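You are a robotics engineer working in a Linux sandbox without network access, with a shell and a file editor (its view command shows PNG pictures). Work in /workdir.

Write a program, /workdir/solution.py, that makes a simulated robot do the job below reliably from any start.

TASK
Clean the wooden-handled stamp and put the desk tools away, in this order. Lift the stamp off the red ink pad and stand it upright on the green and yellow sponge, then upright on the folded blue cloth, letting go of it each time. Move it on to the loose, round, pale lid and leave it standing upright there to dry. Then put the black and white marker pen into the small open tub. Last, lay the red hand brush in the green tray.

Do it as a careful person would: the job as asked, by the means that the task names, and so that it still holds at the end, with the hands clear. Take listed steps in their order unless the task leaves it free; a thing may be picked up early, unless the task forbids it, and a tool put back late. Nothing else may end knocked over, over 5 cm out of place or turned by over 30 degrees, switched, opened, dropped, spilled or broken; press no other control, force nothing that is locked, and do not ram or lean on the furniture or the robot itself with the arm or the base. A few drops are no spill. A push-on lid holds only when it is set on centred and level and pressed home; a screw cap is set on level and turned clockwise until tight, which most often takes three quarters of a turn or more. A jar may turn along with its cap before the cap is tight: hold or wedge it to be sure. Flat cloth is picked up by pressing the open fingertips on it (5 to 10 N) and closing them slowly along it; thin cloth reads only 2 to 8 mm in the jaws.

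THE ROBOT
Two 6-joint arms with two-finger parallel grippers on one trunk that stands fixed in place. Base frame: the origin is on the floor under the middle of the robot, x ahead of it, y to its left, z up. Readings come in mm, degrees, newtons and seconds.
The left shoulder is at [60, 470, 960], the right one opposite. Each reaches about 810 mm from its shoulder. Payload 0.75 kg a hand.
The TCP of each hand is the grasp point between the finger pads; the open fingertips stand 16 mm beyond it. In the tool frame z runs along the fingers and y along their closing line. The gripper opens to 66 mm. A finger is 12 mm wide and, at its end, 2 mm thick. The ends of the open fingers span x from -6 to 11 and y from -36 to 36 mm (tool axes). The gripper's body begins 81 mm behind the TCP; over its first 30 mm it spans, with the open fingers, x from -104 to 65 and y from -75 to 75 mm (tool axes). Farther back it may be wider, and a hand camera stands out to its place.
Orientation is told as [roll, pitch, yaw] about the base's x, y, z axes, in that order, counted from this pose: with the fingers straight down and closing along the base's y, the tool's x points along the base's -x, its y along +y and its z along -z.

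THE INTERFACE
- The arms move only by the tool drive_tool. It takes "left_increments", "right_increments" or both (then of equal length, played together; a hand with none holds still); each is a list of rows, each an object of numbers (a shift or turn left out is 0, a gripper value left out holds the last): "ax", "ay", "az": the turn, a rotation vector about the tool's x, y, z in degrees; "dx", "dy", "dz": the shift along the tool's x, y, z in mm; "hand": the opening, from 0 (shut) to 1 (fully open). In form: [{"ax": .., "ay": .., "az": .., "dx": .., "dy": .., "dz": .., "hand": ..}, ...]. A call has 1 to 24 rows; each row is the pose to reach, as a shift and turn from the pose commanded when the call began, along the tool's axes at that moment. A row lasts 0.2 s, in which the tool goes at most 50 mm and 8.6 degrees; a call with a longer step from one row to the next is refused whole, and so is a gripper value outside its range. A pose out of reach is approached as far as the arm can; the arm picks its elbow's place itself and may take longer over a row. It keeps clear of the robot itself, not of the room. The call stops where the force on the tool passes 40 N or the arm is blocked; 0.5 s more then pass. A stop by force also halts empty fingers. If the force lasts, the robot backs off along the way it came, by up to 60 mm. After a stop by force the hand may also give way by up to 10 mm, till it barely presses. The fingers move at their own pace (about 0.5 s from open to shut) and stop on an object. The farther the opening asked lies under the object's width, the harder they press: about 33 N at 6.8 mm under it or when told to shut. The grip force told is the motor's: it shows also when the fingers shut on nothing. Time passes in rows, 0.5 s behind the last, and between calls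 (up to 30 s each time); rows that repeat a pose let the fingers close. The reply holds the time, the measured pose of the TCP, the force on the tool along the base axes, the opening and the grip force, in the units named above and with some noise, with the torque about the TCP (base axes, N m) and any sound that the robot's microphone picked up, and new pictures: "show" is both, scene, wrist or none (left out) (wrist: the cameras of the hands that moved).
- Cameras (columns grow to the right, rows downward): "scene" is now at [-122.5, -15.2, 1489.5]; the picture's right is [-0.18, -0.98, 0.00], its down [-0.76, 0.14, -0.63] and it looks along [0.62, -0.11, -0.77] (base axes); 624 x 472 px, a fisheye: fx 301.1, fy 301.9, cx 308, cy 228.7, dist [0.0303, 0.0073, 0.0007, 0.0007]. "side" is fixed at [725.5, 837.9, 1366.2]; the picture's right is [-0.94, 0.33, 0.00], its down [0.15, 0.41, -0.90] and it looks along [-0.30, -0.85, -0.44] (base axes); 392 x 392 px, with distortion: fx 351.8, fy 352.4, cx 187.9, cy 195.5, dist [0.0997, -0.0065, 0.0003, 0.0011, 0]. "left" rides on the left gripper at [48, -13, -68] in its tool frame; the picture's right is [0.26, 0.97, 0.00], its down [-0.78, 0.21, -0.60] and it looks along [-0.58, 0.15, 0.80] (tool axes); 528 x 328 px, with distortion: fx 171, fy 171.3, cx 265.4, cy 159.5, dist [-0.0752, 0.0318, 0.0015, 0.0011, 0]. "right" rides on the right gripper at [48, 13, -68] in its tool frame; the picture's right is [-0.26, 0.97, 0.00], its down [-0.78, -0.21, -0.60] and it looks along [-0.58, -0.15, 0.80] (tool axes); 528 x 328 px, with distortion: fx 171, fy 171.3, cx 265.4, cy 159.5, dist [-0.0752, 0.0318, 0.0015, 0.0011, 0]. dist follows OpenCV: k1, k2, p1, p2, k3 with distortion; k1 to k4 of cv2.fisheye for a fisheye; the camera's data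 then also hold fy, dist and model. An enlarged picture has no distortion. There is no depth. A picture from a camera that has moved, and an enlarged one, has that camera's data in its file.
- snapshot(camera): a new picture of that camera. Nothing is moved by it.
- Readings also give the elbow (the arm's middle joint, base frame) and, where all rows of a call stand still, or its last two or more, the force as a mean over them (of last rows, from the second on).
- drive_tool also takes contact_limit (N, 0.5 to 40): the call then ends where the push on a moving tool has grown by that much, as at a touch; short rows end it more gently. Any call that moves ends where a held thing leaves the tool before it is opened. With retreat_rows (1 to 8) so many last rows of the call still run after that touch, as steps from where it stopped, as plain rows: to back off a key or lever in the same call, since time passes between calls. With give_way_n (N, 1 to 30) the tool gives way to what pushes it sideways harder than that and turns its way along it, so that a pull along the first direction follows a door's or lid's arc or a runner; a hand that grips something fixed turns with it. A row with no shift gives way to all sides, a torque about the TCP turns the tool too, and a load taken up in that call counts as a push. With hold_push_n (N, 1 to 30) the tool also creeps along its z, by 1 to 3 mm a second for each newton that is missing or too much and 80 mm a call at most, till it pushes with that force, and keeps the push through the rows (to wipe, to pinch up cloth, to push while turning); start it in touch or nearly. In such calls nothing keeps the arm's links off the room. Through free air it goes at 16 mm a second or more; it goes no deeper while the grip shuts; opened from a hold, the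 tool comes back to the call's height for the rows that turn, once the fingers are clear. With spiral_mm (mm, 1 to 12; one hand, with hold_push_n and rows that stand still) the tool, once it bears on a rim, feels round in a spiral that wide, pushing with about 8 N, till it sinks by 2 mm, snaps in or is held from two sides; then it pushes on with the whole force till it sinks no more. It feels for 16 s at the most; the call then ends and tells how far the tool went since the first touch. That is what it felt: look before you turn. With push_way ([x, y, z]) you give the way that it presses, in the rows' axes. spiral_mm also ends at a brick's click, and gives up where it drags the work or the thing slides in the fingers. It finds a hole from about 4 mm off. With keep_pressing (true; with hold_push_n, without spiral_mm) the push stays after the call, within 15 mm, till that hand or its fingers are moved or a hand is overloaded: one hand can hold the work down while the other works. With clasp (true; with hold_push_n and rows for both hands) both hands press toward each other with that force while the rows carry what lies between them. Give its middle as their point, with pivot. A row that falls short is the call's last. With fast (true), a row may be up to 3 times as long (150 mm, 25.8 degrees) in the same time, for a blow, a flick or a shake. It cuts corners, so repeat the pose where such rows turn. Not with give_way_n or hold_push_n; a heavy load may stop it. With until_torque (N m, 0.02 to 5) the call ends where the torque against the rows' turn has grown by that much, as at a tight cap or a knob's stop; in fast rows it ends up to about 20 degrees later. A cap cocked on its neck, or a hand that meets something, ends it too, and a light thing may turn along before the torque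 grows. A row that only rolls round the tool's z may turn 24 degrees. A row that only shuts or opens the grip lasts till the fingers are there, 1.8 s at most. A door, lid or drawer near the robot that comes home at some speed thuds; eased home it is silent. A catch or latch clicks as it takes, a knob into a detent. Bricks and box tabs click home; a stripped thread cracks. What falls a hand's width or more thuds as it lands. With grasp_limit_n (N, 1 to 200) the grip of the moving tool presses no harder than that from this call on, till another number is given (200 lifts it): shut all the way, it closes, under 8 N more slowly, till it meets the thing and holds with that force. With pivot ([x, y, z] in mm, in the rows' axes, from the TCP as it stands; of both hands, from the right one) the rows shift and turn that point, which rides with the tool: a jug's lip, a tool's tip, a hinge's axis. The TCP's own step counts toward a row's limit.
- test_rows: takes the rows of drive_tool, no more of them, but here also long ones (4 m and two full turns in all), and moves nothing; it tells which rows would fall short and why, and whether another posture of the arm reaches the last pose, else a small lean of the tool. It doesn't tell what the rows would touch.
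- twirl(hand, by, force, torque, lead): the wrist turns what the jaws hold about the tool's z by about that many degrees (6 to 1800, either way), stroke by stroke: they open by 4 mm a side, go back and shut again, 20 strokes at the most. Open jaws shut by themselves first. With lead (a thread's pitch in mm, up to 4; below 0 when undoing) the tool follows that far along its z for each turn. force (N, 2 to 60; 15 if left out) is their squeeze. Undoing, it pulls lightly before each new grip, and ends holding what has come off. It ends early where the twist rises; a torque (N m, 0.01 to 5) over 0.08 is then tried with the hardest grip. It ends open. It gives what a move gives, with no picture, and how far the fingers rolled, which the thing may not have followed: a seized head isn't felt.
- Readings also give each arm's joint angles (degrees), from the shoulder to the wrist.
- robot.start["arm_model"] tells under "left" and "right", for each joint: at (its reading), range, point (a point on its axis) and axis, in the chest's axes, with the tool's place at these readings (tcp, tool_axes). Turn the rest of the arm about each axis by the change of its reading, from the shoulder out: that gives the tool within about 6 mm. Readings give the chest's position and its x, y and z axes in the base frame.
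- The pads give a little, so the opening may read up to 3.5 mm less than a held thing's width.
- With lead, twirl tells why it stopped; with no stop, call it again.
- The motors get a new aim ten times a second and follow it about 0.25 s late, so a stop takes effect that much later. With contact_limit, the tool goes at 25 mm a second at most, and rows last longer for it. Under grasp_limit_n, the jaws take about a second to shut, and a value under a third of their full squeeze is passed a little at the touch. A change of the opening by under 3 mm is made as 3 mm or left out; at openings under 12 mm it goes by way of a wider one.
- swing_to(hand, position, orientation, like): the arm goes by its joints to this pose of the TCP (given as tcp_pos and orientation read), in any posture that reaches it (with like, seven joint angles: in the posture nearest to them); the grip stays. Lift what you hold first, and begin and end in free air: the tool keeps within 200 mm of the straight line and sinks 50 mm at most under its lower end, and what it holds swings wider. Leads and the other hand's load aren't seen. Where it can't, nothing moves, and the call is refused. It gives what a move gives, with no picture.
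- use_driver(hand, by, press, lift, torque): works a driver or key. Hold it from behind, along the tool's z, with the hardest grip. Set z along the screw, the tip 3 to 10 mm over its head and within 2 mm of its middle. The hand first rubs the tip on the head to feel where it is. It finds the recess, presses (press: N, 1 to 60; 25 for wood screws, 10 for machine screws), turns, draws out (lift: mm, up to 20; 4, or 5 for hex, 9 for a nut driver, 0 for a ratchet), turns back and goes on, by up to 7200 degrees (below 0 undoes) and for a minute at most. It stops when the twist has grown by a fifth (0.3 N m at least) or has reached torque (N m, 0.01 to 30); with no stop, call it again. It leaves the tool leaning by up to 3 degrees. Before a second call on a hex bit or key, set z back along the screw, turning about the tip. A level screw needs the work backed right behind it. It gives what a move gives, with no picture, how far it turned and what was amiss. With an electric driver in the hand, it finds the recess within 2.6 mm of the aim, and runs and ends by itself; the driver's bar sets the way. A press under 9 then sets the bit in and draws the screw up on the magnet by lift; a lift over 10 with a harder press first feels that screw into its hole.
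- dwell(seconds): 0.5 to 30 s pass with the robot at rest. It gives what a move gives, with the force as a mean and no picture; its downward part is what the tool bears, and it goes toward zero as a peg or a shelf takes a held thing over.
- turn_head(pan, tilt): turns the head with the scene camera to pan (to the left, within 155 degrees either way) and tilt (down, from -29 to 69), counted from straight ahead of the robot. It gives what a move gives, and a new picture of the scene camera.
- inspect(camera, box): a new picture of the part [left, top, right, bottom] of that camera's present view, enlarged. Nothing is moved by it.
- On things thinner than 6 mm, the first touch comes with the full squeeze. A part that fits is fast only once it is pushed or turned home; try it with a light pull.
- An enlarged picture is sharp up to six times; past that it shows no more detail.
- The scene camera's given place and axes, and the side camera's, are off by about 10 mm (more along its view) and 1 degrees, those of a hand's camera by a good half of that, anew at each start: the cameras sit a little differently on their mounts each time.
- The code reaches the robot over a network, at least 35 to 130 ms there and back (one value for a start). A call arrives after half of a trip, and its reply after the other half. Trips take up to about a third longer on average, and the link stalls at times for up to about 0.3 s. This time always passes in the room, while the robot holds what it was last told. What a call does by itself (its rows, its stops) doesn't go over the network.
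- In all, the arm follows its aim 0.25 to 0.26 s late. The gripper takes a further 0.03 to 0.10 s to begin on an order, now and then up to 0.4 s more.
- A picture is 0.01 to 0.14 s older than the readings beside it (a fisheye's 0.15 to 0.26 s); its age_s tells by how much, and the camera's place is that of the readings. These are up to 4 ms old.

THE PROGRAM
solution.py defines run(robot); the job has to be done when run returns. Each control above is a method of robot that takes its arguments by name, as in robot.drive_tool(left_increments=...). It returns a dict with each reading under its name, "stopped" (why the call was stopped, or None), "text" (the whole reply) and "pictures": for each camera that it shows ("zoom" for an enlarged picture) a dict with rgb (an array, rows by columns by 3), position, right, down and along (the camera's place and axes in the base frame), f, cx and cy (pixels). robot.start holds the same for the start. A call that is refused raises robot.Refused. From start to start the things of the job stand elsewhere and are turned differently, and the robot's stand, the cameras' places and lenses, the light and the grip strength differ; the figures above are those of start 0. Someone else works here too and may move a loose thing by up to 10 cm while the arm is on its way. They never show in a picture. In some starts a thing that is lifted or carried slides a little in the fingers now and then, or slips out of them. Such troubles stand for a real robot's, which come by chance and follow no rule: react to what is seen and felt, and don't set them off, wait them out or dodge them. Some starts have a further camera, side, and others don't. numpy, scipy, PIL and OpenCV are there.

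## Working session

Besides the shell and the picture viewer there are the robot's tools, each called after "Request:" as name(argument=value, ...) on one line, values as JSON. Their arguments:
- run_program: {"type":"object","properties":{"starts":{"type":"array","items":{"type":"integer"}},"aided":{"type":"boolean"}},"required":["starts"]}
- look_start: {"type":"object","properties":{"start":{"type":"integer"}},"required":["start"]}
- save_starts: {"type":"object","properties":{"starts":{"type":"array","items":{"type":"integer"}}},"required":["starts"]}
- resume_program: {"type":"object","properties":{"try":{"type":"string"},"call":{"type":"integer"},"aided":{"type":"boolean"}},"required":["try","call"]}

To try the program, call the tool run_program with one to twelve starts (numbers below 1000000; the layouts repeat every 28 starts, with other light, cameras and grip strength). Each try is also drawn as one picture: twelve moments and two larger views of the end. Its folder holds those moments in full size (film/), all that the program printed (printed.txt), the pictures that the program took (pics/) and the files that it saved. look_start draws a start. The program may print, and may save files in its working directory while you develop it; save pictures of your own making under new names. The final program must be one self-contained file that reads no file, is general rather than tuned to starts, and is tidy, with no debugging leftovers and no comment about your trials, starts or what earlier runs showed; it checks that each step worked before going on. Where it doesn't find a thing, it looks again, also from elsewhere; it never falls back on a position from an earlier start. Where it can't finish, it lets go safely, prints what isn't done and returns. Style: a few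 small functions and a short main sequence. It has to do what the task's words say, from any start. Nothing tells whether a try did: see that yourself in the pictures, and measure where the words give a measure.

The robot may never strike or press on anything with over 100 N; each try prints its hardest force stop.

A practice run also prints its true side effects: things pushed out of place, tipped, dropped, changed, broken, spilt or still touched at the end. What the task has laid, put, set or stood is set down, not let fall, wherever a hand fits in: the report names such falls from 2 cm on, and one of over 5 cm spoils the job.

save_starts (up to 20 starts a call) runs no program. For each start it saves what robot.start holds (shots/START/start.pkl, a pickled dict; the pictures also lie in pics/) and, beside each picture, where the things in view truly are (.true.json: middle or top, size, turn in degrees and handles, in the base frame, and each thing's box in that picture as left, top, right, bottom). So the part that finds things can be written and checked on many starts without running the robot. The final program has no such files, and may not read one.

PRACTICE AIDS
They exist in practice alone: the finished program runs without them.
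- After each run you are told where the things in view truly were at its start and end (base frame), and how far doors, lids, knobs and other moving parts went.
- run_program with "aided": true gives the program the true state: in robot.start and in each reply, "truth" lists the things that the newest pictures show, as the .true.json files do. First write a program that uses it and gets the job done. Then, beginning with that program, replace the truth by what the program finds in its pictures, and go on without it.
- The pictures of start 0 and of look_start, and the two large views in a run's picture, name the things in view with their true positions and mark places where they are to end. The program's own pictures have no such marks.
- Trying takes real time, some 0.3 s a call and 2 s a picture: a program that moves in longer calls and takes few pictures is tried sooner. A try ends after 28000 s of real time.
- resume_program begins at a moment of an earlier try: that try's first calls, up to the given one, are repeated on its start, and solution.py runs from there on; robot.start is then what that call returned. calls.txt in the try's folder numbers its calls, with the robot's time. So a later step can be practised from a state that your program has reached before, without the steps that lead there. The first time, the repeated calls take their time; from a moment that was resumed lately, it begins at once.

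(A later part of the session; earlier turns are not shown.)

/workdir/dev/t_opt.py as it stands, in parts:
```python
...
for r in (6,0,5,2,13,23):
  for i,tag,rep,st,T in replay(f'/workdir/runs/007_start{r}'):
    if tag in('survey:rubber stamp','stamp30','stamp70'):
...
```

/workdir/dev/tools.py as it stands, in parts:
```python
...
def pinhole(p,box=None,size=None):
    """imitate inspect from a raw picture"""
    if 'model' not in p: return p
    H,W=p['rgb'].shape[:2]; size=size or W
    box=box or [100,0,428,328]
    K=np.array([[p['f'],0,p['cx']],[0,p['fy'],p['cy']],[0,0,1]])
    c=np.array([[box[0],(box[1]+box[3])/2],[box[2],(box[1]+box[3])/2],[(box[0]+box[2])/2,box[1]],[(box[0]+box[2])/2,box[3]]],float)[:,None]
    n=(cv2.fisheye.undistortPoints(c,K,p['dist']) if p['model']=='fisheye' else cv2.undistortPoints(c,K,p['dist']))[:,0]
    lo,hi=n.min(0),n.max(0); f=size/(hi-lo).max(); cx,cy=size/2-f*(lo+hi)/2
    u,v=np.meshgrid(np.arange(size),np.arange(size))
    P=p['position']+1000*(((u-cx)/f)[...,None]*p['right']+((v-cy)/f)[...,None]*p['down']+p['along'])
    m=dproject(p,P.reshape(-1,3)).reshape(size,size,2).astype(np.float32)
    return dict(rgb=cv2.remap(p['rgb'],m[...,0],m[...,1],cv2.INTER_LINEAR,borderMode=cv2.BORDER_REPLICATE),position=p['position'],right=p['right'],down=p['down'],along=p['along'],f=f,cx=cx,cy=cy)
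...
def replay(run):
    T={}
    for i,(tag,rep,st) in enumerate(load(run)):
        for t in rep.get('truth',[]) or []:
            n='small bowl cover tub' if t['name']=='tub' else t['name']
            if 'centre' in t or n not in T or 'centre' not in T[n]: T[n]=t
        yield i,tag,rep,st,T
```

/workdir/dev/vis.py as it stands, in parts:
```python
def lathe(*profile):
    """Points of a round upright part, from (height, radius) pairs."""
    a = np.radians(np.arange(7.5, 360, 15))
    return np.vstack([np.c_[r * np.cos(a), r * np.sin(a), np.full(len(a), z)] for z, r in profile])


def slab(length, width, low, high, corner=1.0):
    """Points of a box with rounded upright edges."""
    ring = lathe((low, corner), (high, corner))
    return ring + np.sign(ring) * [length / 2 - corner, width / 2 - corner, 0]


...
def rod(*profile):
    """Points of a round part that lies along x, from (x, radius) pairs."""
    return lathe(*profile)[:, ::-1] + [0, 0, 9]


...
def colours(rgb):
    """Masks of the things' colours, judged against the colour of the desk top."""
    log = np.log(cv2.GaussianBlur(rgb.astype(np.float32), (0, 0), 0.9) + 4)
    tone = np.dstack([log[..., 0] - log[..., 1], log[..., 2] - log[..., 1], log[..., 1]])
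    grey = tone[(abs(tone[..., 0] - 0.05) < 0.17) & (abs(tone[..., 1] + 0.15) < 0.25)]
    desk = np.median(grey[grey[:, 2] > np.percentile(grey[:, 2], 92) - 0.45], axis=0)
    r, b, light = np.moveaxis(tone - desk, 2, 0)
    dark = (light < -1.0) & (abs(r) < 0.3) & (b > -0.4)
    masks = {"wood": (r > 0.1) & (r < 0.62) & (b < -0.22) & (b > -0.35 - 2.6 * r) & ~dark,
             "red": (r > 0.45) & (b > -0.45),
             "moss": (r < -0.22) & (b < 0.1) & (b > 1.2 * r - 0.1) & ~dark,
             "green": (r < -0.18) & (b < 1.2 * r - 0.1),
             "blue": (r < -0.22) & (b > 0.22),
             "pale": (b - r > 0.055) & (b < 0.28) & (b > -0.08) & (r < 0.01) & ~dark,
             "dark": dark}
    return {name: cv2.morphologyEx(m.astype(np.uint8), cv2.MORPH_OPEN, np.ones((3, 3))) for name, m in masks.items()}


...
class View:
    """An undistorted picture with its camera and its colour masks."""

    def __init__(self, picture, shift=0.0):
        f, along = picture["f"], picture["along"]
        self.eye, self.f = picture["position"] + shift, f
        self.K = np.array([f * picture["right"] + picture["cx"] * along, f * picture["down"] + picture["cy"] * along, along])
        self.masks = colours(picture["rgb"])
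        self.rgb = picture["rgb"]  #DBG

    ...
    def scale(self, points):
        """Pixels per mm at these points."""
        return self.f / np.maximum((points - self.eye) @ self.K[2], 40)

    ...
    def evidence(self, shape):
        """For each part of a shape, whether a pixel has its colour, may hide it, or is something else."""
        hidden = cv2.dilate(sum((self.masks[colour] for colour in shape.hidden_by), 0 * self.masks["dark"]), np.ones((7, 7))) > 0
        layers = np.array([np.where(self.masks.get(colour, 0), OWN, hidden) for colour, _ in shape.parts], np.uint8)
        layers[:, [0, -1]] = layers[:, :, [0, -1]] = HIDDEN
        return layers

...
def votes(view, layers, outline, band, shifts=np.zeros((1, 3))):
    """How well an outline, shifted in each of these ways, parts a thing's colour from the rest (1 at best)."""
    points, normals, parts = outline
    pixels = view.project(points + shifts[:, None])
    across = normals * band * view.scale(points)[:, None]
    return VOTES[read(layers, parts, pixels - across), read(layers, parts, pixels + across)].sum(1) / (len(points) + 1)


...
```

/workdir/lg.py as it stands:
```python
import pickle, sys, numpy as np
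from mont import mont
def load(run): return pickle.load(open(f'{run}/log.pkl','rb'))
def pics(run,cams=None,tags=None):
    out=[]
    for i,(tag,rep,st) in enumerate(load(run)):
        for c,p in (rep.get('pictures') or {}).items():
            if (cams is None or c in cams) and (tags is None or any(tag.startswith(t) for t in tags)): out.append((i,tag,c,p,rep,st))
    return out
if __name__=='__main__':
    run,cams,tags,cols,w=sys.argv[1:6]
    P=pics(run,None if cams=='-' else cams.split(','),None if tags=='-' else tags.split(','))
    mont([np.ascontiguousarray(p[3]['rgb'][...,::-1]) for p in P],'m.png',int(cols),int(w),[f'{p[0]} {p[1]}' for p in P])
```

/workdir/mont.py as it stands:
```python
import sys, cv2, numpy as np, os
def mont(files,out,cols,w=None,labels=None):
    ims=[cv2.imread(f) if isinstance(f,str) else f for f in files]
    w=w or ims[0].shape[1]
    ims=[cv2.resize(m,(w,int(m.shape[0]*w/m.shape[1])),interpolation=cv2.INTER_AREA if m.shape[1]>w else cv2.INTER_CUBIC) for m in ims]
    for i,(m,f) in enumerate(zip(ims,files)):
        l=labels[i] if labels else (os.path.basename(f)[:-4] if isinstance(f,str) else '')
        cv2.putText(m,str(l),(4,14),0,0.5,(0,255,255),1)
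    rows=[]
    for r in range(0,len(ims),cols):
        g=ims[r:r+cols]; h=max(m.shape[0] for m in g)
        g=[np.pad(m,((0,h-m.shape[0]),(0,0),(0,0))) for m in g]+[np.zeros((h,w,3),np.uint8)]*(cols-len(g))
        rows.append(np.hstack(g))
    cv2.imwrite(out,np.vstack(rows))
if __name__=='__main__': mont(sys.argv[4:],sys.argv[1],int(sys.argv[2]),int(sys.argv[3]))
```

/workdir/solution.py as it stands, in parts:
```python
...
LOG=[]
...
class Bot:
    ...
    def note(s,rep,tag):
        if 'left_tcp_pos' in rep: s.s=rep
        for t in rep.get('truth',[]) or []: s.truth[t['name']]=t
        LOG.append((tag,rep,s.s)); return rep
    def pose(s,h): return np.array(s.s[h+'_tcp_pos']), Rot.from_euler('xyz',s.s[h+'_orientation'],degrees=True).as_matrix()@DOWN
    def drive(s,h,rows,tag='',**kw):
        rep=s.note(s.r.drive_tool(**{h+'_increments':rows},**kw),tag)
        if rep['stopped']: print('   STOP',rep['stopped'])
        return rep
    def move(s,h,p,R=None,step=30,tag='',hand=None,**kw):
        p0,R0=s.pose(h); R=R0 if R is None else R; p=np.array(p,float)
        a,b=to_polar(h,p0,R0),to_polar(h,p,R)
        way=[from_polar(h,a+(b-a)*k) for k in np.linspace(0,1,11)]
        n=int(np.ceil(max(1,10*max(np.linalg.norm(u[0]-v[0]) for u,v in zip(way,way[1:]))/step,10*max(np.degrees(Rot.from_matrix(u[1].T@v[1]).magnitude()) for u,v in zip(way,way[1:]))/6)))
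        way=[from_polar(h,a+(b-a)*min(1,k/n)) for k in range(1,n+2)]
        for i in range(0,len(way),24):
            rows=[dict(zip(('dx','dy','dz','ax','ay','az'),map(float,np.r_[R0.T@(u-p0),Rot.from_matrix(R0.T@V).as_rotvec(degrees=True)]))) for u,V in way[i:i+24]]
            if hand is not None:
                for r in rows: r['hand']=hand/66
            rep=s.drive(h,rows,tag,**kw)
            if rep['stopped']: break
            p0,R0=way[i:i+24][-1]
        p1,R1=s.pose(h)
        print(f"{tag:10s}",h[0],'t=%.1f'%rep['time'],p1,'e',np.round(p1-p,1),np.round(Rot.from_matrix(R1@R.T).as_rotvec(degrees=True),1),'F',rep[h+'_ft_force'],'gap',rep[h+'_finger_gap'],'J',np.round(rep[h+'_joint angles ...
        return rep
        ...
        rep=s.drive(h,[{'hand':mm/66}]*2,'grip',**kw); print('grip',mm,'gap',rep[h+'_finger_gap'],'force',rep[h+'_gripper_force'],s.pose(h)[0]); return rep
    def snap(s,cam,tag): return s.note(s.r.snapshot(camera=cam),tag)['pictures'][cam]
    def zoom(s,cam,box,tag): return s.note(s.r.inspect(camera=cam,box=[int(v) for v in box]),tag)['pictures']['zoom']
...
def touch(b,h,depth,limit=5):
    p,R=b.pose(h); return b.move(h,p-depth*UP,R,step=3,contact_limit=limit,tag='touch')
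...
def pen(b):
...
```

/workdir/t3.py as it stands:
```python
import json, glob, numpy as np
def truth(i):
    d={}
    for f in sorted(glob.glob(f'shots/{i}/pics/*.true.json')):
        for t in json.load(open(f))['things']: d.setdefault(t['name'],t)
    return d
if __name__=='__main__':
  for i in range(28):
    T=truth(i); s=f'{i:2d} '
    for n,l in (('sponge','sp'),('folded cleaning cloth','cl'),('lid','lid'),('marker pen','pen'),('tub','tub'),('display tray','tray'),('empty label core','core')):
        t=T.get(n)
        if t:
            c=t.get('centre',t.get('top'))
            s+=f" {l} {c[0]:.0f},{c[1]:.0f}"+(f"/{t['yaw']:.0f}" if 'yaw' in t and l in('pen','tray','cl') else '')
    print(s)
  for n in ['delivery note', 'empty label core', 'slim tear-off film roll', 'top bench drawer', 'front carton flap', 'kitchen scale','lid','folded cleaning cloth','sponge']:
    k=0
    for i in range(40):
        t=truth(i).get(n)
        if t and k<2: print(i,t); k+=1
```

View /workdir/m.png

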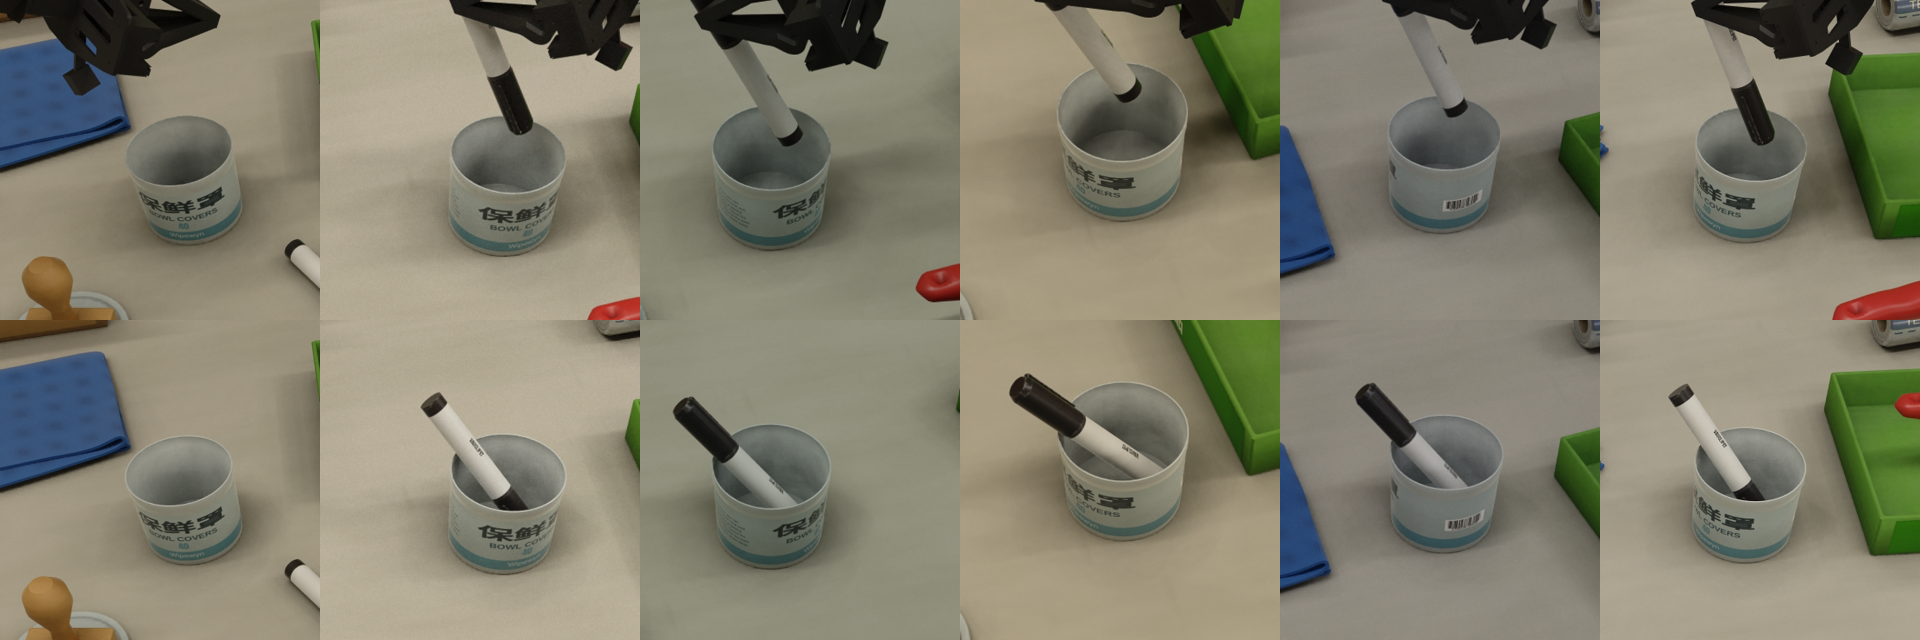

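```bash
cd /workdir/dev && cat > main.py <<'EOF'
"""Clean the stamp on the sponge and the cloth, stand it on the lid, and put the pen and the brush away.

Things are found by fitting their outlines to colour masks. The scene camera surveys the desk, lines
a held thing up with its place and checks the outcome; the hand cameras guide the grasps.
Lengths are in mm, angles in degrees, places in the base frame.
"""
from collections import namedtuple
from itertools import product

import cv2
import numpy as np
from scipy.spatial.transform import Rotation

DESK = 860.0
UP = np.array([0.0, 0.0, 1.0])
FINGERS_DOWN = np.diag([-1.0, 1.0, -1.0])
Pose = namedtuple("Pose", "p R")


class Mishap(Exception):
    """A step did not work out, but may be tried again."""


# ---------------------------------------------------------------- geometry

def turn(x=0.0, y=0.0, z=0.0):
    return Rotation.from_rotvec([x, y, z], degrees=True).as_matrix()


def bearing(v):
    return np.degrees(np.arctan2(v[1], v[0]))


def wrap(angle):
    return (angle + 180) % 360 - 180


def facing(heading, tilt=0.0):
    """Tool axes with the fingers swung from straight down toward a heading."""
    return turn(z=heading) @ turn(y=-tilt) @ FINGERS_DOWN


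def placed(points, pose):
    return np.asarray(points) @ pose.R.T + pose.p


def relative(pose, frame):
    return Pose((pose.p - frame.p) @ frame.R, frame.R.T @ pose.R)


def shifted(pose, by):
    return Pose(pose.p + by, pose.R)


# ---------------------------------------------------------------- shapes

def lathe(*profile):
    """Points of a round upright part, from (height, radius) pairs."""
    a = np.radians(np.arange(7.5, 360, 15))
    return np.vstack([np.c_[r * np.cos(a), r * np.sin(a), np.full(len(a), z)] for z, r in profile])


def rod(*profile):
    """Points of a round part that lies along x, from (x, radius) pairs."""
    return lathe(*profile)[:, ::-1] + [0, 0, 9]


def slab(length, width, low, high, corner=1.0):
    """Points of a box with rounded upright edges."""
    ring = lathe((low, corner), (high, corner))
    return ring + np.sign(ring) * [length / 2 - corner, width / 2 - corner, 0]


def bar(*sections):
    """Points of a part along x with blunt corners, from (x, half width, low, high) sections."""
    return np.array([(x, side * w * k, z) for x, w, low, high in sections for side in (-1, 1)
                     for k, z in ((0.7, low), (1, low + 3), (1, high - 3), (0.7, high))])


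# A shape is a list of coloured convex parts over its origin; a part without colour only hides edges.
# hidden_by names the colours that may cover it, band is the step of the search, yaws are the turns to try.
Shape = namedtuple("Shape", "parts hidden_by band yaws")
SHAPES = {
    "stamp": Shape([("wood", slab(60, 28, 4, 18, 2)), (None, slab(54, 27, -2, 12)), ("wood", lathe((18, 7.5), (37, 6.6))),
                    ("wood", lathe((37, 6.6), (56, 15), (62, 15.6), (71, 14), (78, 7.5)))], ["dark"], 4, range(0, 360, 15)),
    "pen": Shape([("pale", rod((-60, 8.7), (19, 8.7))), ("dark", rod((19, 9.3), (66, 9))), ("dark", rod((-67, 8.3), (-60, 8.5)))],
                 ["red"], 5, range(0, 360, 8)),
    "brush": Shape([("red", bar((-132, 14, 50, 68), (-60, 18, 50, 68), (20, 16, 50, 68))),
                    ("red", bar((0, 11, 57, 72), (130, 12, 62, 78), (142, 6, 64, 77)))], ["dark"], 8, range(0, 360, 6)),
    "sponge": Shape([("moss", slab(91, 61, 25, 32, 9))], ["dark", "wood"], 7, range(0, 180, 12)),
    "cloth": Shape([("blue", slab(152, 152, 0, 20, 5))], ["dark", "wood"], 10, range(0, 90, 10)),
    "lid": Shape([("pale", lathe((0, 45), (9, 45)))], ["dark", "wood"], 6, [0]),
    "tub": Shape([("pale", lathe((0, 37), (67, 41)))], ["dark", "red"], 6, [0]),
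    "tray": Shape([("green", slab(331, 171, 0, 40))], ["dark", "red", "wood"], 12, range(0, 180, 6)),
}
FINGERTIP = np.array([(x * width, y, z) for z, width, ys in ((16, 4.5, (33.5, 34.7)), (-4, 8.9, (34.3, 45))) for x in (-1, 1) for y in ys])
FINGERTIPS = Shape([("dark", FINGERTIP), ("dark", FINGERTIP * [1, -1, 1])], [], 2.5, [0])


def pen_in_tub(flip):
    """What shows of the pen when it leans on the tub's rim, over the tub's origin."""
    leaning = Pose(np.array([24.0, 0.0, 52.0]), turn(y=-47) @ turn(z=flip))
    parts = [(colour, placed(points, leaning)) for colour, points in SHAPES["pen"].parts]
    return Shape(parts + [(None, lathe((0, 41), (67, 43)))], [], 4, range(0, 360, 6))


# ---------------------------------------------------------------- seeing

OTHER, HIDDEN, OWN = range(3)
VOTES = np.array([[-1, -0.7, -1], [0, 0, 0], [1, 0.3, -0.3]])  # by what lies inside and outside an outline


def colours(rgb):
    """Masks of the things' colours, judged against the colour of the desk top."""
    log = np.log(cv2.GaussianBlur(rgb.astype(np.float32), (0, 0), 0.9) + 4)
    tone = np.dstack([log[..., 0] - log[..., 1], log[..., 2] - log[..., 1], log[..., 1]])
    grey = tone[(abs(tone[..., 0] - 0.05) < 0.17) & (abs(tone[..., 1] + 0.15) < 0.25)]
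    desk = np.median(grey[grey[:, 2] > np.percentile(grey[:, 2], 92) - 0.45], axis=0)
    r, b, light = np.moveaxis(tone - desk, 2, 0)
    dark = (light < -1.0) & (abs(r) < 0.3) & (b > -0.4)
    masks = {"wood": (r > 0.1) & (r < 0.62) & (b < -0.22) & (b > -0.35 - 2.6 * r) & ~dark,
             "red": (r > 0.45) & (b > -0.45),
             "moss": (r < -0.22) & (b < 0.1) & (b > 1.2 * r - 0.1) & ~dark,
             "green": (r < -0.18) & (b < 1.2 * r - 0.1),
             "blue": (r < -0.22) & (b > 0.22),
             "pale": (b - r > 0.055) & (b < 0.28) & (b > -0.08) & (r < 0.01) & ~dark,
             "dark": dark}
    return {name: cv2.morphologyEx(mask.astype(np.uint8), cv2.MORPH_OPEN, np.ones((3, 3))) for name, mask in masks.items()}


class View:
    """An undistorted picture with its camera and its colour masks."""

    def __init__(self, picture):
        self.eye, self.f, along = picture["position"], picture["f"], picture["along"]
        self.K = np.array([self.f * picture["right"] + picture["cx"] * along, self.f * picture["down"] + picture["cy"] * along, along])
        self.masks = colours(picture["rgb"])
        self.rgb, self.id = picture["rgb"], picture.get("id")  #DBG

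    def project(self, points):
        h = (points - self.eye) @ self.K.T
        return h[..., :2] / np.maximum(h[..., 2:], 5)

    def scale(self, points):
        """Pixels per mm at these points."""
        return self.f / np.maximum((points - self.eye) @ self.K[2], 40)

    def spots(self, colour, height):
        """Where the pixels of a colour lie if they are at this height."""
        pixels = 4 * np.argwhere(self.masks[colour][::4, ::4])[:, ::-1]
        rays = np.c_[pixels, np.ones(len(pixels))] @ np.linalg.inv(self.K).T
        return self.eye + rays * (height - self.eye[2]) / np.minimum(rays[:, 2:], -0.02)

    def evidence(self, shape):
        """For each part of a shape, whether a pixel has its colour, may hide it, or is something else."""
        cover = sum((self.masks[colour] for colour in shape.hidden_by), 0 * self.masks["dark"])
        hidden = cv2.dilate(cover, np.ones((7, 7))) > 0
        layers = np.array([np.where(self.masks.get(colour, 0), OWN, hidden) for colour, _ in shape.parts], np.uint8)
        layers[:, [0, -1]] = layers[:, :, [0, -1]] = HIDDEN
        return layers

    def outline(self, shape, pose, count):
        """Points along a shape's silhouette, their normals in the picture, and the parts they belong to."""
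        rims, samples = [], []
        for _, points in shape.parts:
            world = placed(points, pose)
            rim = world[cv2.convexHull(self.project(world).astype(np.float32), returnPoints=False)[:, 0]]
            edges = self.project(np.roll(rim, -1, axis=0)) - self.project(rim)
            lengths = np.linalg.norm(edges, axis=1) + 1e-9
            rims.append((rim, lengths, edges[:, ::-1] * [1, -1] / lengths[:, None]))
        spacing = sum(lengths.sum() for _, lengths, _ in rims) / count
        for part, (rim, lengths, normals) in enumerate(rims):
            if shape.parts[part][0]:
                at = np.interp(np.arange(0, lengths.sum(), spacing), np.r_[0, lengths.cumsum()], range(len(rim) + 1))
                i = at.astype(int) % len(rim)
                samples.append(np.c_[rim[i] + (at % 1)[:, None] * (np.roll(rim, -1, axis=0) - rim)[i], normals[i], 0 * i + part])
        samples = np.vstack(samples)
        for rim, _, normals in rims:
            outside = self.project(samples[:, :3]) @ normals.T - (self.project(rim) * normals).sum(1)
            samples = samples[outside.max(1) > -0.1]
        return samples[:, :3], samples[:, 3:5], samples[:, 5].astype(int)


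def read(layers, parts, pixels):
    columns, rows = np.moveaxis(np.rint(pixels).astype(int), -1, 0)
    return layers[parts, np.clip(rows, 0, layers.shape[1] - 1), np.clip(columns, 0, layers.shape[2] - 1)]


def votes(view, layers, outline, band, shifts):
    """How well an outline, shifted in each of these ways, parts a thing's colour from the rest (1 at best)."""
    points, normals, parts = outline
    pixels, across = view.project(points + shifts[:, None]), normals * band * view.scale(points)[:, None]
    return VOTES[read(layers, parts, pixels - across), read(layers, parts, pixels + across)].sum(1) / (len(points) + 1)


def refine(view, layers, shape, pose, leeway):
    """Pull a shape's outline on to the colour edges near it; returns the score and the pose."""
    middle = np.vstack([points for _, points in shape.parts]).mean(0)
    x, leeway = np.zeros(6), np.array(leeway, float)

    def moved(by):
        rotation = turn(*by[3:] * leeway[3:]) @ pose.R
        return Pose(pose.p + by[:3] * leeway[:3] + (pose.R - rotation) @ middle, rotation)

    for reach in np.geomspace(2 * shape.band, 2.5, 10):
        points, normals, parts = view.outline(shape, moved(x), 300)
        own, scale, steps = (points - moved(x).p) @ moved(x).R, view.scale(points), np.linspace(-reach, reach, 41)
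        lines = read(layers, parts, view.project(points) + steps[:, None, None] * scale[:, None] * normals)
        edges = np.where((lines[:-1] == OWN) & (lines[1:] == OTHER), steps[:-1, None] + reach / 40, 1e3)
        gaps = edges[abs(edges).argmin(0), range(len(points))]
        nudged = np.array([view.project(placed(own, moved(x + 0.01 * unit))) for unit in np.eye(6)])
        slopes = ((nudged - view.project(points)) * normals).sum(2) / scale / 0.01
        weights = 2 * np.maximum(1 - (gaps / reach) ** 2, 0) ** 2 / reach ** 2
        x += np.linalg.solve(slopes * weights @ slopes.T + np.eye(6), slopes @ (weights * gaps) - x)
    return votes(view, layers, view.outline(shape, moved(x), 300), shape.band / 2 + 0.5, np.zeros((1, 3)))[0], moved(x)


def best(findings):
    return max(findings, key=lambda finding: finding[0], default=(0.0, None))


def fit(view, shape, guesses, reach, leeway):
    """The score and pose of a shape's best fit within reach of any of the guesses.

    leeway tells how far it may then still be off, along and about the base axes."""
    steps = [np.arange(-(span // shape.band), span // shape.band + 1) * shape.band for span in (reach, reach, leeway[2])]
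    layers, shifts, rough = view.evidence(shape), np.array(list(product(*steps))), []
    for guess in guesses:
        scores = votes(view, layers, view.outline(shape, guess, 100), shape.band, shifts)
        rough.append((scores.max(), shifted(guess, shifts[scores.argmax()])))
    rough.sort(key=lambda finding: -finding[0])
    return best(refine(view, layers, shape, pose, leeway) for _, pose in rough[:5])


def search(view, shape, around, radius):
    """Fit a shape, turned about the vertical in any way, wherever its colour shows around a pose."""
    colour, points = shape.parts[0]
    spots = view.spots(colour, placed(points, around)[:, 2].mean()) - around.p
    cells, counts = np.unique(np.round(spots[np.hypot(*spots.T[:2]) < radius] / 80) * [80, 80, 0], axis=0, return_counts=True)
    guesses = [Pose(around.p + cell, turn(z=yaw) @ around.R) for cell in cells[counts > 5] for yaw in shape.yaws]
    return fit(view, shape, guesses, 50, (20, 20, 3, 0.01, 0.01, 10))


# ---------------------------------------------------------------- moving

class Arm:
    """One arm. It moves on arcs about its shoulder and makes up for its friction by moving again."""

    REACH = 590  # from the shoulder to the wrist, which lies 200 behind the TCP

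    def __init__(self, robot, side, sign, resting_azimuth):
        self.robot, self.side, self.sign, self.reading = robot, side, sign, robot.start
        self.shoulder = np.array([60.0, 470.0 * sign, 960.0])
        self.rest = self.from_polar([resting_azimuth, 255, 200, 0, 0, 0])
        self.mount = (0.0, np.zeros(3))  # score and size of the hand camera's shift on its mount

    @property
    def pose(self):
        angles = self.reading[self.side + "_orientation"]
        return Pose(np.array(self.reading[self.side + "_tcp_pos"]), Rotation.from_euler("xyz", angles, degrees=True).as_matrix() @ FINGERS_DOWN)

    @property
    def gap(self):
        return self.reading[self.side + "_finger_gap"]

    def azimuth(self, point):
        return bearing(point - self.shoulder)

    def stretch(self, pose):
        return np.linalg.norm(pose.p - 200 * pose.R[:, 2] - self.shoulder)

    def to_polar(self, pose):
        """Azimuth, radius and height from the shoulder, then the tool's lean and roll as the arm sees them."""
        offset, axes = pose.p - self.shoulder, turn(z=-self.azimuth(pose.p)) @ pose.R @ FINGERS_DOWN
        lean = Rotation.align_vectors([axes[:, 2]], [UP])[0]
        return np.r_[bearing(offset), np.hypot(*offset[:2]), offset[2], lean.as_rotvec(degrees=True)[:2], bearing(lean.inv().apply(axes[:, 0]))]

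    def from_polar(self, q):
        return Pose(self.shoulder + turn(z=q[0]) @ [q[1], 0, q[2]], turn(z=q[0]) @ turn(q[3], q[4]) @ turn(z=q[5]) @ FINGERS_DOWN)

    def within_reach(self, pose):
        """The pose, leant outward if the arm is too short for it."""
        axis = np.cross(turn(z=self.azimuth(pose.p))[:, 0], UP)
        leant = [Pose(pose.p, turn(*angle * axis) @ pose.R) for angle in range(40)]
        return next((option for option in leant if self.stretch(option) < self.REACH), leant[-1])

    def drive(self, rows, **options):
        self.reading = self.robot.drive_tool(**{self.side + "_increments": rows}, **options)
        return self.reading["stopped"]

    def move(self, goal, step=30, **options):
        """Go to a pose; returns why the arm stopped early, if it did."""
        origin = self.pose
        start, end = self.to_polar(origin), self.to_polar(self.within_reach(goal))
        probe = [self.from_polar(q) for q in np.linspace(start, end, 11)]
        hops = [relative(b, a) for a, b in zip(probe, probe[1:])]
        count = 10 * max(max(np.linalg.norm(hop.p) / step, np.degrees(Rotation.from_matrix(hop.R).magnitude()) / 6) for hop in hops)
        path = [self.from_polar(q) for q in [*np.linspace(start, end, int(count) + 2)[1:], end]]
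        while path:
            hops = [relative(pose, origin) for pose in path[:24]]
            rows = [[*hop.p, *Rotation.from_matrix(hop.R).as_rotvec(degrees=True)] for hop in hops]
            stopped = self.drive([dict(zip(("dx", "dy", "dz", "ax", "ay", "az"), map(float, row))) for row in rows], **options)
            if stopped:
                log("   STOP", stopped[:110])  #DBG
                log_move(self, goal)  #DBG
                return stopped
            origin, path = path[:24][-1], path[24:]
        log_move(self, goal)  #DBG

    def go(self, goal, tolerance=40):
        """Move through free air until the tool is near enough to a pose."""
        for _ in range(4):
            if self.move(goal):
                raise Mishap("the arm was stopped on its way")
            if np.linalg.norm(self.pose.p - goal.p) < tolerance:
                break

    def rise(self, height):
        if self.pose.p[2] < height - 15:
            self.move(shifted(self.pose, (height - self.pose.p[2]) * UP))

    def park(self):
        if np.linalg.norm(self.pose.p - self.rest.p) > 60:
            self.rise(1070)
            self.move(self.rest, step=45)

    def touch_down(self, goal, tries):
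        """Sink gently to a pose or till something bears the tool; friction alone may feel like a touch."""
        self.go(shifted(goal, 22 * UP))
        for _ in range(tries):
            before = self.pose.p[2]
            self.move(shifted(goal, -18 * UP), step=3, contact_limit=4.5)
            if before - self.pose.p[2] < 2 or self.pose.p[2] < goal.p[2]:
                break

    def grip(self, opening):
        self.drive([{"hand": opening / 66}] * 2)
        log("   grip", opening, "gap", self.gap)  #DBG

    def look(self):
        """A view from the hand camera, whose true place is worked out from the open fingertips."""
        view = View(self.robot.inspect(camera=self.side, box=[100, 0, 428, 328])["pictures"]["zoom"])
        score, tips = fit(view, FINGERTIPS, [self.pose], 16, (10, 10, 18, 1, 1, 1))
        log_fit("tips", view, FINGERTIPS, score, tips, np.round(-relative(tips, self.pose).p, 1))  #DBG
        self.mount = best([self.mount, (score, -relative(tips, self.pose).p)])
        view.eye = view.eye + self.pose.R @ self.mount[1]
        return view


# ---------------------------------------------------------------- the desk and its things

class Desk:
    """Keeps track of where the things are."""

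    TILES = [np.array([470.0, y, DESK]) for y in (230, -150, -530)]
    SURE = 0.42

    def __init__(self, robot):
        self.robot, self.places, self.heights = robot, {}, {"stamp": DESK + 14}
        self.arms = [Arm(robot, "left", 1, 15), Arm(robot, "right", -1, -100)]
        self.camera = robot.turn_head(pan=-15, tilt=50)["pictures"]["scene"]

    def look(self, point, radius):
        """An enlarged view from the fisheye scene camera."""
        camera, offset = self.camera, point - self.camera["position"]
        across = np.array([offset @ camera["right"], offset @ camera["down"]])
        angle = np.arctan2(np.hypot(*across), offset @ camera["along"])
        middle = [camera["cx"], camera["cy"]] + camera["f"] * angle * across / (np.hypot(*across) + 1e-9)
        half = camera["f"] * np.arctan(radius / np.linalg.norm(offset))
        box = np.clip([middle - half, middle + half], 0, camera["rgb"].shape[1::-1])
        return View(self.robot.inspect(camera="scene", box=box.astype(int).ravel().tolist())["pictures"]["zoom"])

    def clear_views(self):
        """Views of the whole desk with the arms out of the way."""
        for arm in self.arms:
            arm.park()
        return [(self.look(tile, 330), tile, 380) for tile in self.TILES]

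    def ever_wider_views(self, name):
        """Where the thing was, then the whole desk, then from above with each hand."""
        if name in self.places:
            yield [(self.look(self.places[name].p, 230), self.places[name].p, 200)]
        yield self.clear_views()
        for tile in self.TILES:
            arm = self.arms[tile[1] < 0]
            arm.go(Pose(tile + [-130, 0, 260], facing(0)))
            views = [(arm.look(), tile, 380)]
            arm.park()
            yield views

    def spot(self, name, views):
        """Note a thing's place if these views show it."""
        height = self.heights.get(name, DESK)
        score, pose = best(search(view, SHAPES[name], Pose(np.r_[point[:2], height], np.eye(3)), radius) for view, point, radius in views)
        log_fit(name, min(views, key=lambda v: np.linalg.norm(v[1] - pose.p) if pose else 0)[0], SHAPES[name], score, pose)  #DBG
        if score > self.SURE:
            self.places[name] = pose
        return score > self.SURE

    def survey(self):
        views = self.clear_views()
        for name in SHAPES:
            self.spot(name, views)

    def find(self, name):
        if not any(self.spot(name, views) for views in self.ever_wider_views(name)):
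            raise Mishap(f"the {name} is nowhere to be seen")
        return self.places[name]


FLOORS = {"sponge": 32, "cloth": 20, "lid": 9, "tub": 4, "tray": 4}  # over the desk


def stamp_grasps(arm, stamp):
    knob = placed([0, 0, 61], stamp)
    return [Pose(knob, facing(arm.azimuth(knob), tilt)) for tilt in (30, 40, 50, 60)]


def pen_grasps(arm, pen):
    """Near either end, with the long part toward the tool's x."""
    return [Pose(placed([43 * end, 0, 9], pen) + 7 * UP, facing(bearing(end * pen.R[:, 0]))) for end in (-1, 1)]


def brush_grasps(arm, brush):
    return [Pose(placed([-20, 0, 62], brush), facing(bearing(end * brush.R[:, 0]))) for end in (-1, 1)]


def standing(foot, axis, spot, heading, lean=0.0):
    """The tool's pose that puts a point of the held thing on a spot and an axis of it upright, or leaning."""
    axes = facing(heading, np.degrees(np.arctan2(-axis[0], -axis[2])) - lean)
    return Pose(spot - axes @ foot, axes)


def stamp_setting(arm, held, place, heading):
    """On the middle of its place, or a little nearer if that is at the end of the arm's reach."""
    outward = turn(z=arm.azimuth(place.p))[:, 0]
    spot = place.p - outward * np.clip((place.p - arm.shoulder) @ outward - 730, 0, 35)
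    return standing(held.p, held.R[:, 2], spot, arm.azimuth(spot))


def pen_setting(arm, held, tub, heading):
    """Leaning in the tub, with the hand a little askew so that the wrist is never straight."""
    heading, end = arm.azimuth(tub.p) - 25 * arm.sign, np.sign(held.R[0, 0])
    return standing(placed([67 * end, 0, 9], held), -end * held.R[:, 0], tub.p + turn(z=heading) @ [-14, 0, 4], heading, lean=28)


def brush_setting(arm, held, tray, heading):
    """Along the tray, turned as little as need be, and toward its near side if it is far away."""
    heading += wrap(2 * (bearing(tray.R[:, 0]) - heading)) / 2
    inward = (arm.shoulder - tray.p) @ tray.R[:, 1]
    spot = tray.p + tray.R[:, 1] * np.sign(inward) * np.clip(np.hypot(*(tray.p - arm.shoulder)[:2]) - 545, 0, 35)
    return standing(held.p, held.R[:, 2], spot, heading)


# How each thing is handled: the ways to grasp and to set it, the jaws' opening as they come and the
# range of their gap on it, the TCP's height while carrying, and the lift over its place before it goes down.
Handling = namedtuple("Handling", "grasps setting opening gaps carry hover")
HANDLING = {"stamp": Handling(stamp_grasps, stamp_setting, 66, (20, 36), 1025, 40),
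            "pen": Handling(pen_grasps, pen_setting, 38, (12, 24), 1020, 85),
            "brush": Handling(brush_grasps, brush_setting, 66, (24, 44), 1015, 70)}


def floor_of(desk, target):
    place = desk.places[target]
    return Pose(np.r_[place.p[:2], DESK + FLOORS[target]], place.R)


def crowding(desk, name, grasp):
    """How far the tall things come into the room that the hand needs for a grasp."""
    tall = [placed([(x, 0, 0) for x in range(-half, half + 1, 10)], desk.places[other])
            for other, half in (("brush", 140), ("stamp", 10), ("tub", 20)) if other != name and other in desk.places]
    return max([0.0] + [110 - np.hypot(*(points - grasp.p).T[:2]).min() for points in tall])


def choose_grasp(desk, name, target):
    """The arm and the grasp that leave most reach and room at both ends of the way."""
    how, thing = HANDLING[name], desk.places[name]

    def cost(arm, grasp):
        setting = how.setting(arm, relative(thing, grasp), floor_of(desk, target), bearing(grasp.R[:, 1]) - 90)
        ends = [shifted(grasp, 20 * UP), shifted(setting, 30 * UP)]
        strain = sum(max(arm.stretch(end) - 570, 0) + 3 * max(abs(arm.to_polar(end)[5]) - 155, 0) + 0.03 * abs(arm.to_polar(end)[5]) for end in ends)
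        return strain + crowding(desk, name, grasp) + 30 * (1 + grasp.R[2, 2]) + 0.02 * arm.stretch(grasp)

    options = [(cost(arm, grasp), arm, index) for arm in desk.arms for index, grasp in enumerate(how.grasps(arm, thing))]
    log("   options", [(round(c), a.side[0], i) for c, a, i in options])  #DBG
    return min(options, key=lambda option: option[0])[1:]


def sight(arm, name, expected, reach):
    """A thing's pose by the hand camera, with the slant taken out that the arm's sag adds."""
    view, shape = arm.look(), SHAPES[name]
    score, pose = fit(view, shape, [Pose(expected.p, turn(z=yaw) @ expected.R) for yaw in (0, -8, 8)], reach, (15, 15, reach / 3, 3, 3, 8))
    log_fit("hand:" + name, view, shape, score, pose, np.round(pose.p - expected.p, 1))  #DBG
    if score < 0.3:
        raise Mishap(f"the {name} is not where it was")
    return pose


def way_out(desk, pen, grasp):
    """The sideways shift that takes the pen out from under the brush's handle."""
    if "brush" not in desk.places:
        return np.zeros(3)
    brush = desk.places["brush"]
    side = np.sign(relative(grasp, brush).p[1])
    points = placed([(x, 0, 0) for x in range(-67, 68, 10)], relative(pen, brush))
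    return side * brush.R[:, 1] * max([0.0] + [42 - side * y for x, y, _ in points if abs(x) < 165])


def check_hold(arm, name):
    low, high = HANDLING[name].gaps
    if not low < arm.gap < high:
        raise Mishap(f"the {name} is not in the hand")


def pick(desk, arm, name, choice):
    """Take a thing up; returns its pose in the hand and how much higher the arm reads than the desk's heights."""
    how, thing = HANDLING[name], desk.places[name]
    grasp = how.grasps(arm, thing)[choice]
    axes = facing(bearing(grasp.R[:, 1]) - 90, min(np.degrees(np.arccos(-grasp.R[2, 2])), 30))
    above = Pose(placed([0, 0, 39 if name != "pen" else 0], thing) - axes @ [-32, 0, 135 if name != "brush" else 170], axes)
    if np.linalg.norm(arm.pose.p - above.p) > 100:
        arm.rise(1070)
        arm.go(Pose(np.r_[above.p[:2], 1080], axes))
    arm.go(above)
    thing = sight(arm, name, thing, 50)
    grasp = how.grasps(arm, thing)[choice]
    arm.go(shifted(grasp, -55 * grasp.R[:, 2]), 6)
    thing = sight(arm, name, thing, 18)
    grasp = how.grasps(arm, thing)[choice]
    arm.grip(how.opening)
    arm.go(shifted(grasp, -32 * grasp.R[:, 2]), 3)
    if name == "pen":
        arm.touch_down(grasp, 3)
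    else:
        arm.go(shifted(grasp, -12 * grasp.R[:, 2]))
        arm.go(grasp)
    held, excess = relative(thing, arm.pose), thing.p[2] - desk.places[name].p[2]
    arm.grip(0)
    log_truth(name, "grasped")  #DBG
    check_hold(arm, name)
    aside = way_out(desk, desk.places[name], how.grasps(arm, desk.places[name])[choice]) if name == "pen" else np.zeros(3)
    if aside.any():
        arm.go(shifted(arm.pose, 22 * UP))
        arm.go(shifted(arm.pose, aside))
    arm.rise(how.carry)
    log_truth(name, "lifted")  #DBG
    check_hold(arm, name)
    return held, excess


def put(desk, arm, name, target, held, excess):
    """Carry a held thing over its place, line it up there by the scene camera, and set it down."""
    how, heading = HANDLING[name], bearing(arm.pose.R[:, 1]) - 90
    for _ in range(5):
        setting = how.setting(arm, held, shifted(floor_of(desk, target), excess * UP), heading)
        hover = shifted(setting, how.hover * UP)
        away = np.hypot(*(hover.p - arm.pose.p)[:2])
        if away < 5:
            break
        if away > 50:
            arm.rise(how.carry)
            arm.go(Pose(np.r_[hover.p[:2], max(hover.p[2], how.carry)], hover.R))
        arm.go(hover, 5)
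        check_hold(arm, name)
        view = desk.look(desk.places[target].p + 40 * UP, 230)
        if desk.spot(target, [(view, desk.places[target].p, 200)]):
            expected = Pose(placed(held.p, arm.pose) - excess * UP, arm.pose.R @ held.R)
            score, seen = fit(view, SHAPES[name], [expected], 44, (20, 20, 2, 5, 5, 5))
            log_fit("held:" + name, view, SHAPES[name], score, seen, np.round(seen.p - expected.p, 1), np.round(Rotation.from_matrix(seen.R @ expected.R.T).as_rotvec(degrees=True)))  #DBG
            if score > 0.25:
                held = relative(shifted(seen, excess * UP), arm.pose)
    log_truth(name, "hover")  #DBG
    arm.touch_down(setting, 1 if name == "pen" else 3)
    check_hold(arm, name)
    log_truth(name, "down")  #DBG
    let_go(arm)
    desk.heights[name] = DESK + FLOORS[target]
    desk.places[name] = floor_of(desk, target)


def let_go(arm):
    arm.grip(min(66, arm.gap + 32))
    arm.move(shifted(arm.pose, -55 * arm.pose.R[:, 2] + 35 * UP))
    arm.grip(66)
    arm.rise(1070)


def is_in_place(desk, name, target):
    place = desk.find(target)
    view = desk.look(place.p + 40 * UP, 230)
    if name == "pen":
        guesses = [Pose(place.p, turn(z=yaw)) for yaw in range(0, 360, 6)]
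        score, pose = best(fit(view, pen_in_tub(flip), guesses, 8, (5, 5, 3, 3, 3, 5)) for flip in (0, 180))
        log_fit("pen in tub", view, pen_in_tub(0), score, pose)  #DBG
        return score > desk.SURE
    if not desk.spot(name, [(view, place.p, 200)]):
        return False
    offset = abs(relative(desk.places[name], place).p[:2])
    log("   offset", np.round(offset, 1))  #DBG
    return all(offset < {"sponge": (28, 18), "cloth": (55, 55), "lid": (18, 18), "tray": (35, 65)}[target])


def transfer(desk, name, target):
    """Move a thing to its place and check that it is there; tries again if not."""
    for _ in range(5):
        try:
            desk.find(name)
            if target not in desk.places:
                desk.find(target)
            arm, choice = choose_grasp(desk, name, target)
            log("==", name, target, arm.side, choice)  #DBG
            for other in desk.arms:
                if other is not arm:
                    other.park()
            put(desk, arm, name, target, *pick(desk, arm, name, choice))
            log_truth(name, "left"); log_truth(target, "left")  #DBG
            if is_in_place(desk, name, target):
                return True
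        except Mishap as mishap:
            print(f"{name} to {target}: {mishap}")
            for arm in desk.arms:
                if arm.gap < 60:
                    let_go(arm)
                arm.park()
    return False


STEPS = [("stamp", "sponge"), ("stamp", "cloth"), ("stamp", "lid"), ("pen", "tub"), ("brush", "tray")]


def run(robot):
    desk = Desk(robot)
    desk.survey()
    for done, (name, target) in enumerate(STEPS):
        if not transfer(desk, name, target):
            print("Not done:", ", ".join(f"{name} to {target}" for name, target in STEPS[done:]))
            break
    for arm in desk.arms:
        arm.park()
EOF
cat > dbg.py <<'EOF'


# ---- development wrapper
import pickle, traceback
_f = open('dbg.txt', 'w'); LOG = []; FITS = []; TRUTH = {}
NAMES = {'stamp':'rubber stamp','sponge':'sponge','cloth':'folded cleaning cloth','lid':'lid','tub':'small bowl cover tub','pen':'marker pen','brush':'hand brush','tray':'display tray'}
np.set_printoptions(suppress=True, precision=1)
def log(*a): _f.write(' '.join(map(str, a)) + '\n'); _f.flush()
def log_move(arm, goal):
    import sys
    f = sys._getframe(2); names = []
    while f and len(names) < 2 and f.f_code.co_name != '_run': names.append(f'{f.f_code.co_name}'); f = f.f_back
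    r = arm.reading; h = arm.side; p = arm.pose
    log(f"   m#{len(LOG)-1}", '<'.join(names), h[0], 't=%.0f' % r['time'], np.round(p.p).astype(int), 'e', np.round(p.p - goal.p, 1), np.round(Rotation.from_matrix(p.R @ goal.R.T).as_rotvec(degrees=True)).astype(int), 'F', np.round(r[h+'_ft_force']).astype(int), 'gap', arm.gap, 'J', np.round(r[h+'_joint angles']).astype(int)[[0,1,3,4,5,6]])
def true_of(name):
    t = TRUTH.get(NAMES.get(name.split(':')[-1]))
    return None if t is None else (t.get('centre', t.get('top')), t.get('yaw'), t.get('tilt'))
def log_truth(name, tag):
    if TRUTH: log('   truth', tag, name, true_of(name))
def log_fit(name, view, shape, score, pose, *more):
    FITS.append((name, view.id, view.eye, [(c, np.array(q)) for c, q in shape.parts], score, None if pose is None else tuple(pose)))
    log(f'   fit#{view.id}', name, '%.2f' % score, None if pose is None else (np.round(pose.p).astype(int).tolist(), round(bearing(pose.R[:, 0]))), *more, true_of(name) if TRUTH and name != 'tips' else '')
class Recorder:
    def __init__(s, r): s.r = r; s.start = r.start; s.Refused = r.Refused; LOG.append(('start', r.start, {}))
    def __getattr__(s, n):
        def call(**kw):
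            rep = getattr(s.r, n)(**kw)
            for t in rep.get('truth', []) or []:
                k = 'small bowl cover tub' if t['name'] == 'tub' else t['name']
                if 'centre' in t or k not in TRUTH or 'centre' not in TRUTH[k]: TRUTH[k] = t
            for p in (rep.get('pictures') or {}).values(): p['id'] = len(LOG)
            LOG.append((n, rep, kw)); return rep
        return call
_run = run; _print = print
def print(*a): _print(*a); log('PRINT', *a)
def run(robot):
    try: _run(Recorder(robot))
    except Exception: log(traceback.format_exc()); raise
    finally: pickle.dump((LOG, FITS), open('log.pkl', 'wb'))
EOF
cat > build.sh <<'EOF'
#!/bin/bash
cd /workdir/dev
if [ "$1" = final ]; then grep -v '#DBG' main.py > ../solution.py; else cat main.py dbg.py > ../solution.py; fi
python3 -c "import ast;ast.parse(open('/workdir/solution.py').read())" && wc -l ../solution.py
EOF
chmod +x build.sh && ./build.sh
cat > t_survey.py <<'EOF'
from tools import *
import pickle,time,sys
from t3 import truth
import os; os.chdir('/workdir')
exec(''.join(l for l in open('dev/main.py') if '#DBG' not in l or 'self.rgb' in l))
class Fake:
    def __init__(s,pic): s.pic=pic
    def inspect(s,camera,box): return {'pictures':{'zoom':pinhole(s.pic,box,624)}}
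for r in (0,2,5,6,13,23):
    for i,tag,rep,st,T in replay(f'runs/007_start{r}'):
        if tag=='survey': break
    d=Desk.__new__(Desk); d.camera=rep['pictures']['scene']; d.robot=Fake(d.camera)
    views=[(d.look(t,330),t,380) for t in d.TILES]; out=f'{r}: '; t0=time.time()
    for n in SHAPES:
        s,P=best(search(v,SHAPES[n],Pose(np.r_[p[:2],DESK+14*(n=='stamp')],np.eye(3)),rad) for v,p,rad in views)
        t=T[NAMES[n]]; c=np.array(t.get('centre',t.get('top')))
        out+=f'{n} {s:.2f} {np.round(P.p-c)[:2].astype(int)} | '
    print(out,round(time.time()-t0,1))
    if r==5: mont([paint_ for v,_,_ in views for paint_ in [np.ascontiguousarray(v.rgb[...,::-1])]],'m.png',3,600,['']*3)
EOF
python3 t_survey.py
```

```text
679 ../solution.py
0: stamp 0.49 [-11 -11] | pen 0.36 [ -7 -10] | brush 0.95 [-21 -13] | sponge 0.31 [ -145 -1291] | cloth 0.21 [ -4 -13] | lid 1.00 [ 2 -6] | tub 0.88 [-16 -12] | tray 0.82 [-17 -13] |  9.0
2: stamp 0.64 [ -5 -12] | pen 0.41 [-15 -11] | brush 0.78 [-21  -8] | sponge 0.44 [148 276] | cloth 0.21 [-35 -21] | lid 1.00 [  1 -12] | tub 0.72 [-12 -15] | tray 0.77 [-19 -17] |  10.1Traceback (most recent call last):
  File "/workdir/dev/t_survey.py", line 17, in <module>
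    out+=f'{n} {s:.2f} {np.round(P.p-c)[:2].astype(int)} | '
                                 ^^^
AttributeError: 'NoneType' object has no attribute 'p'
```

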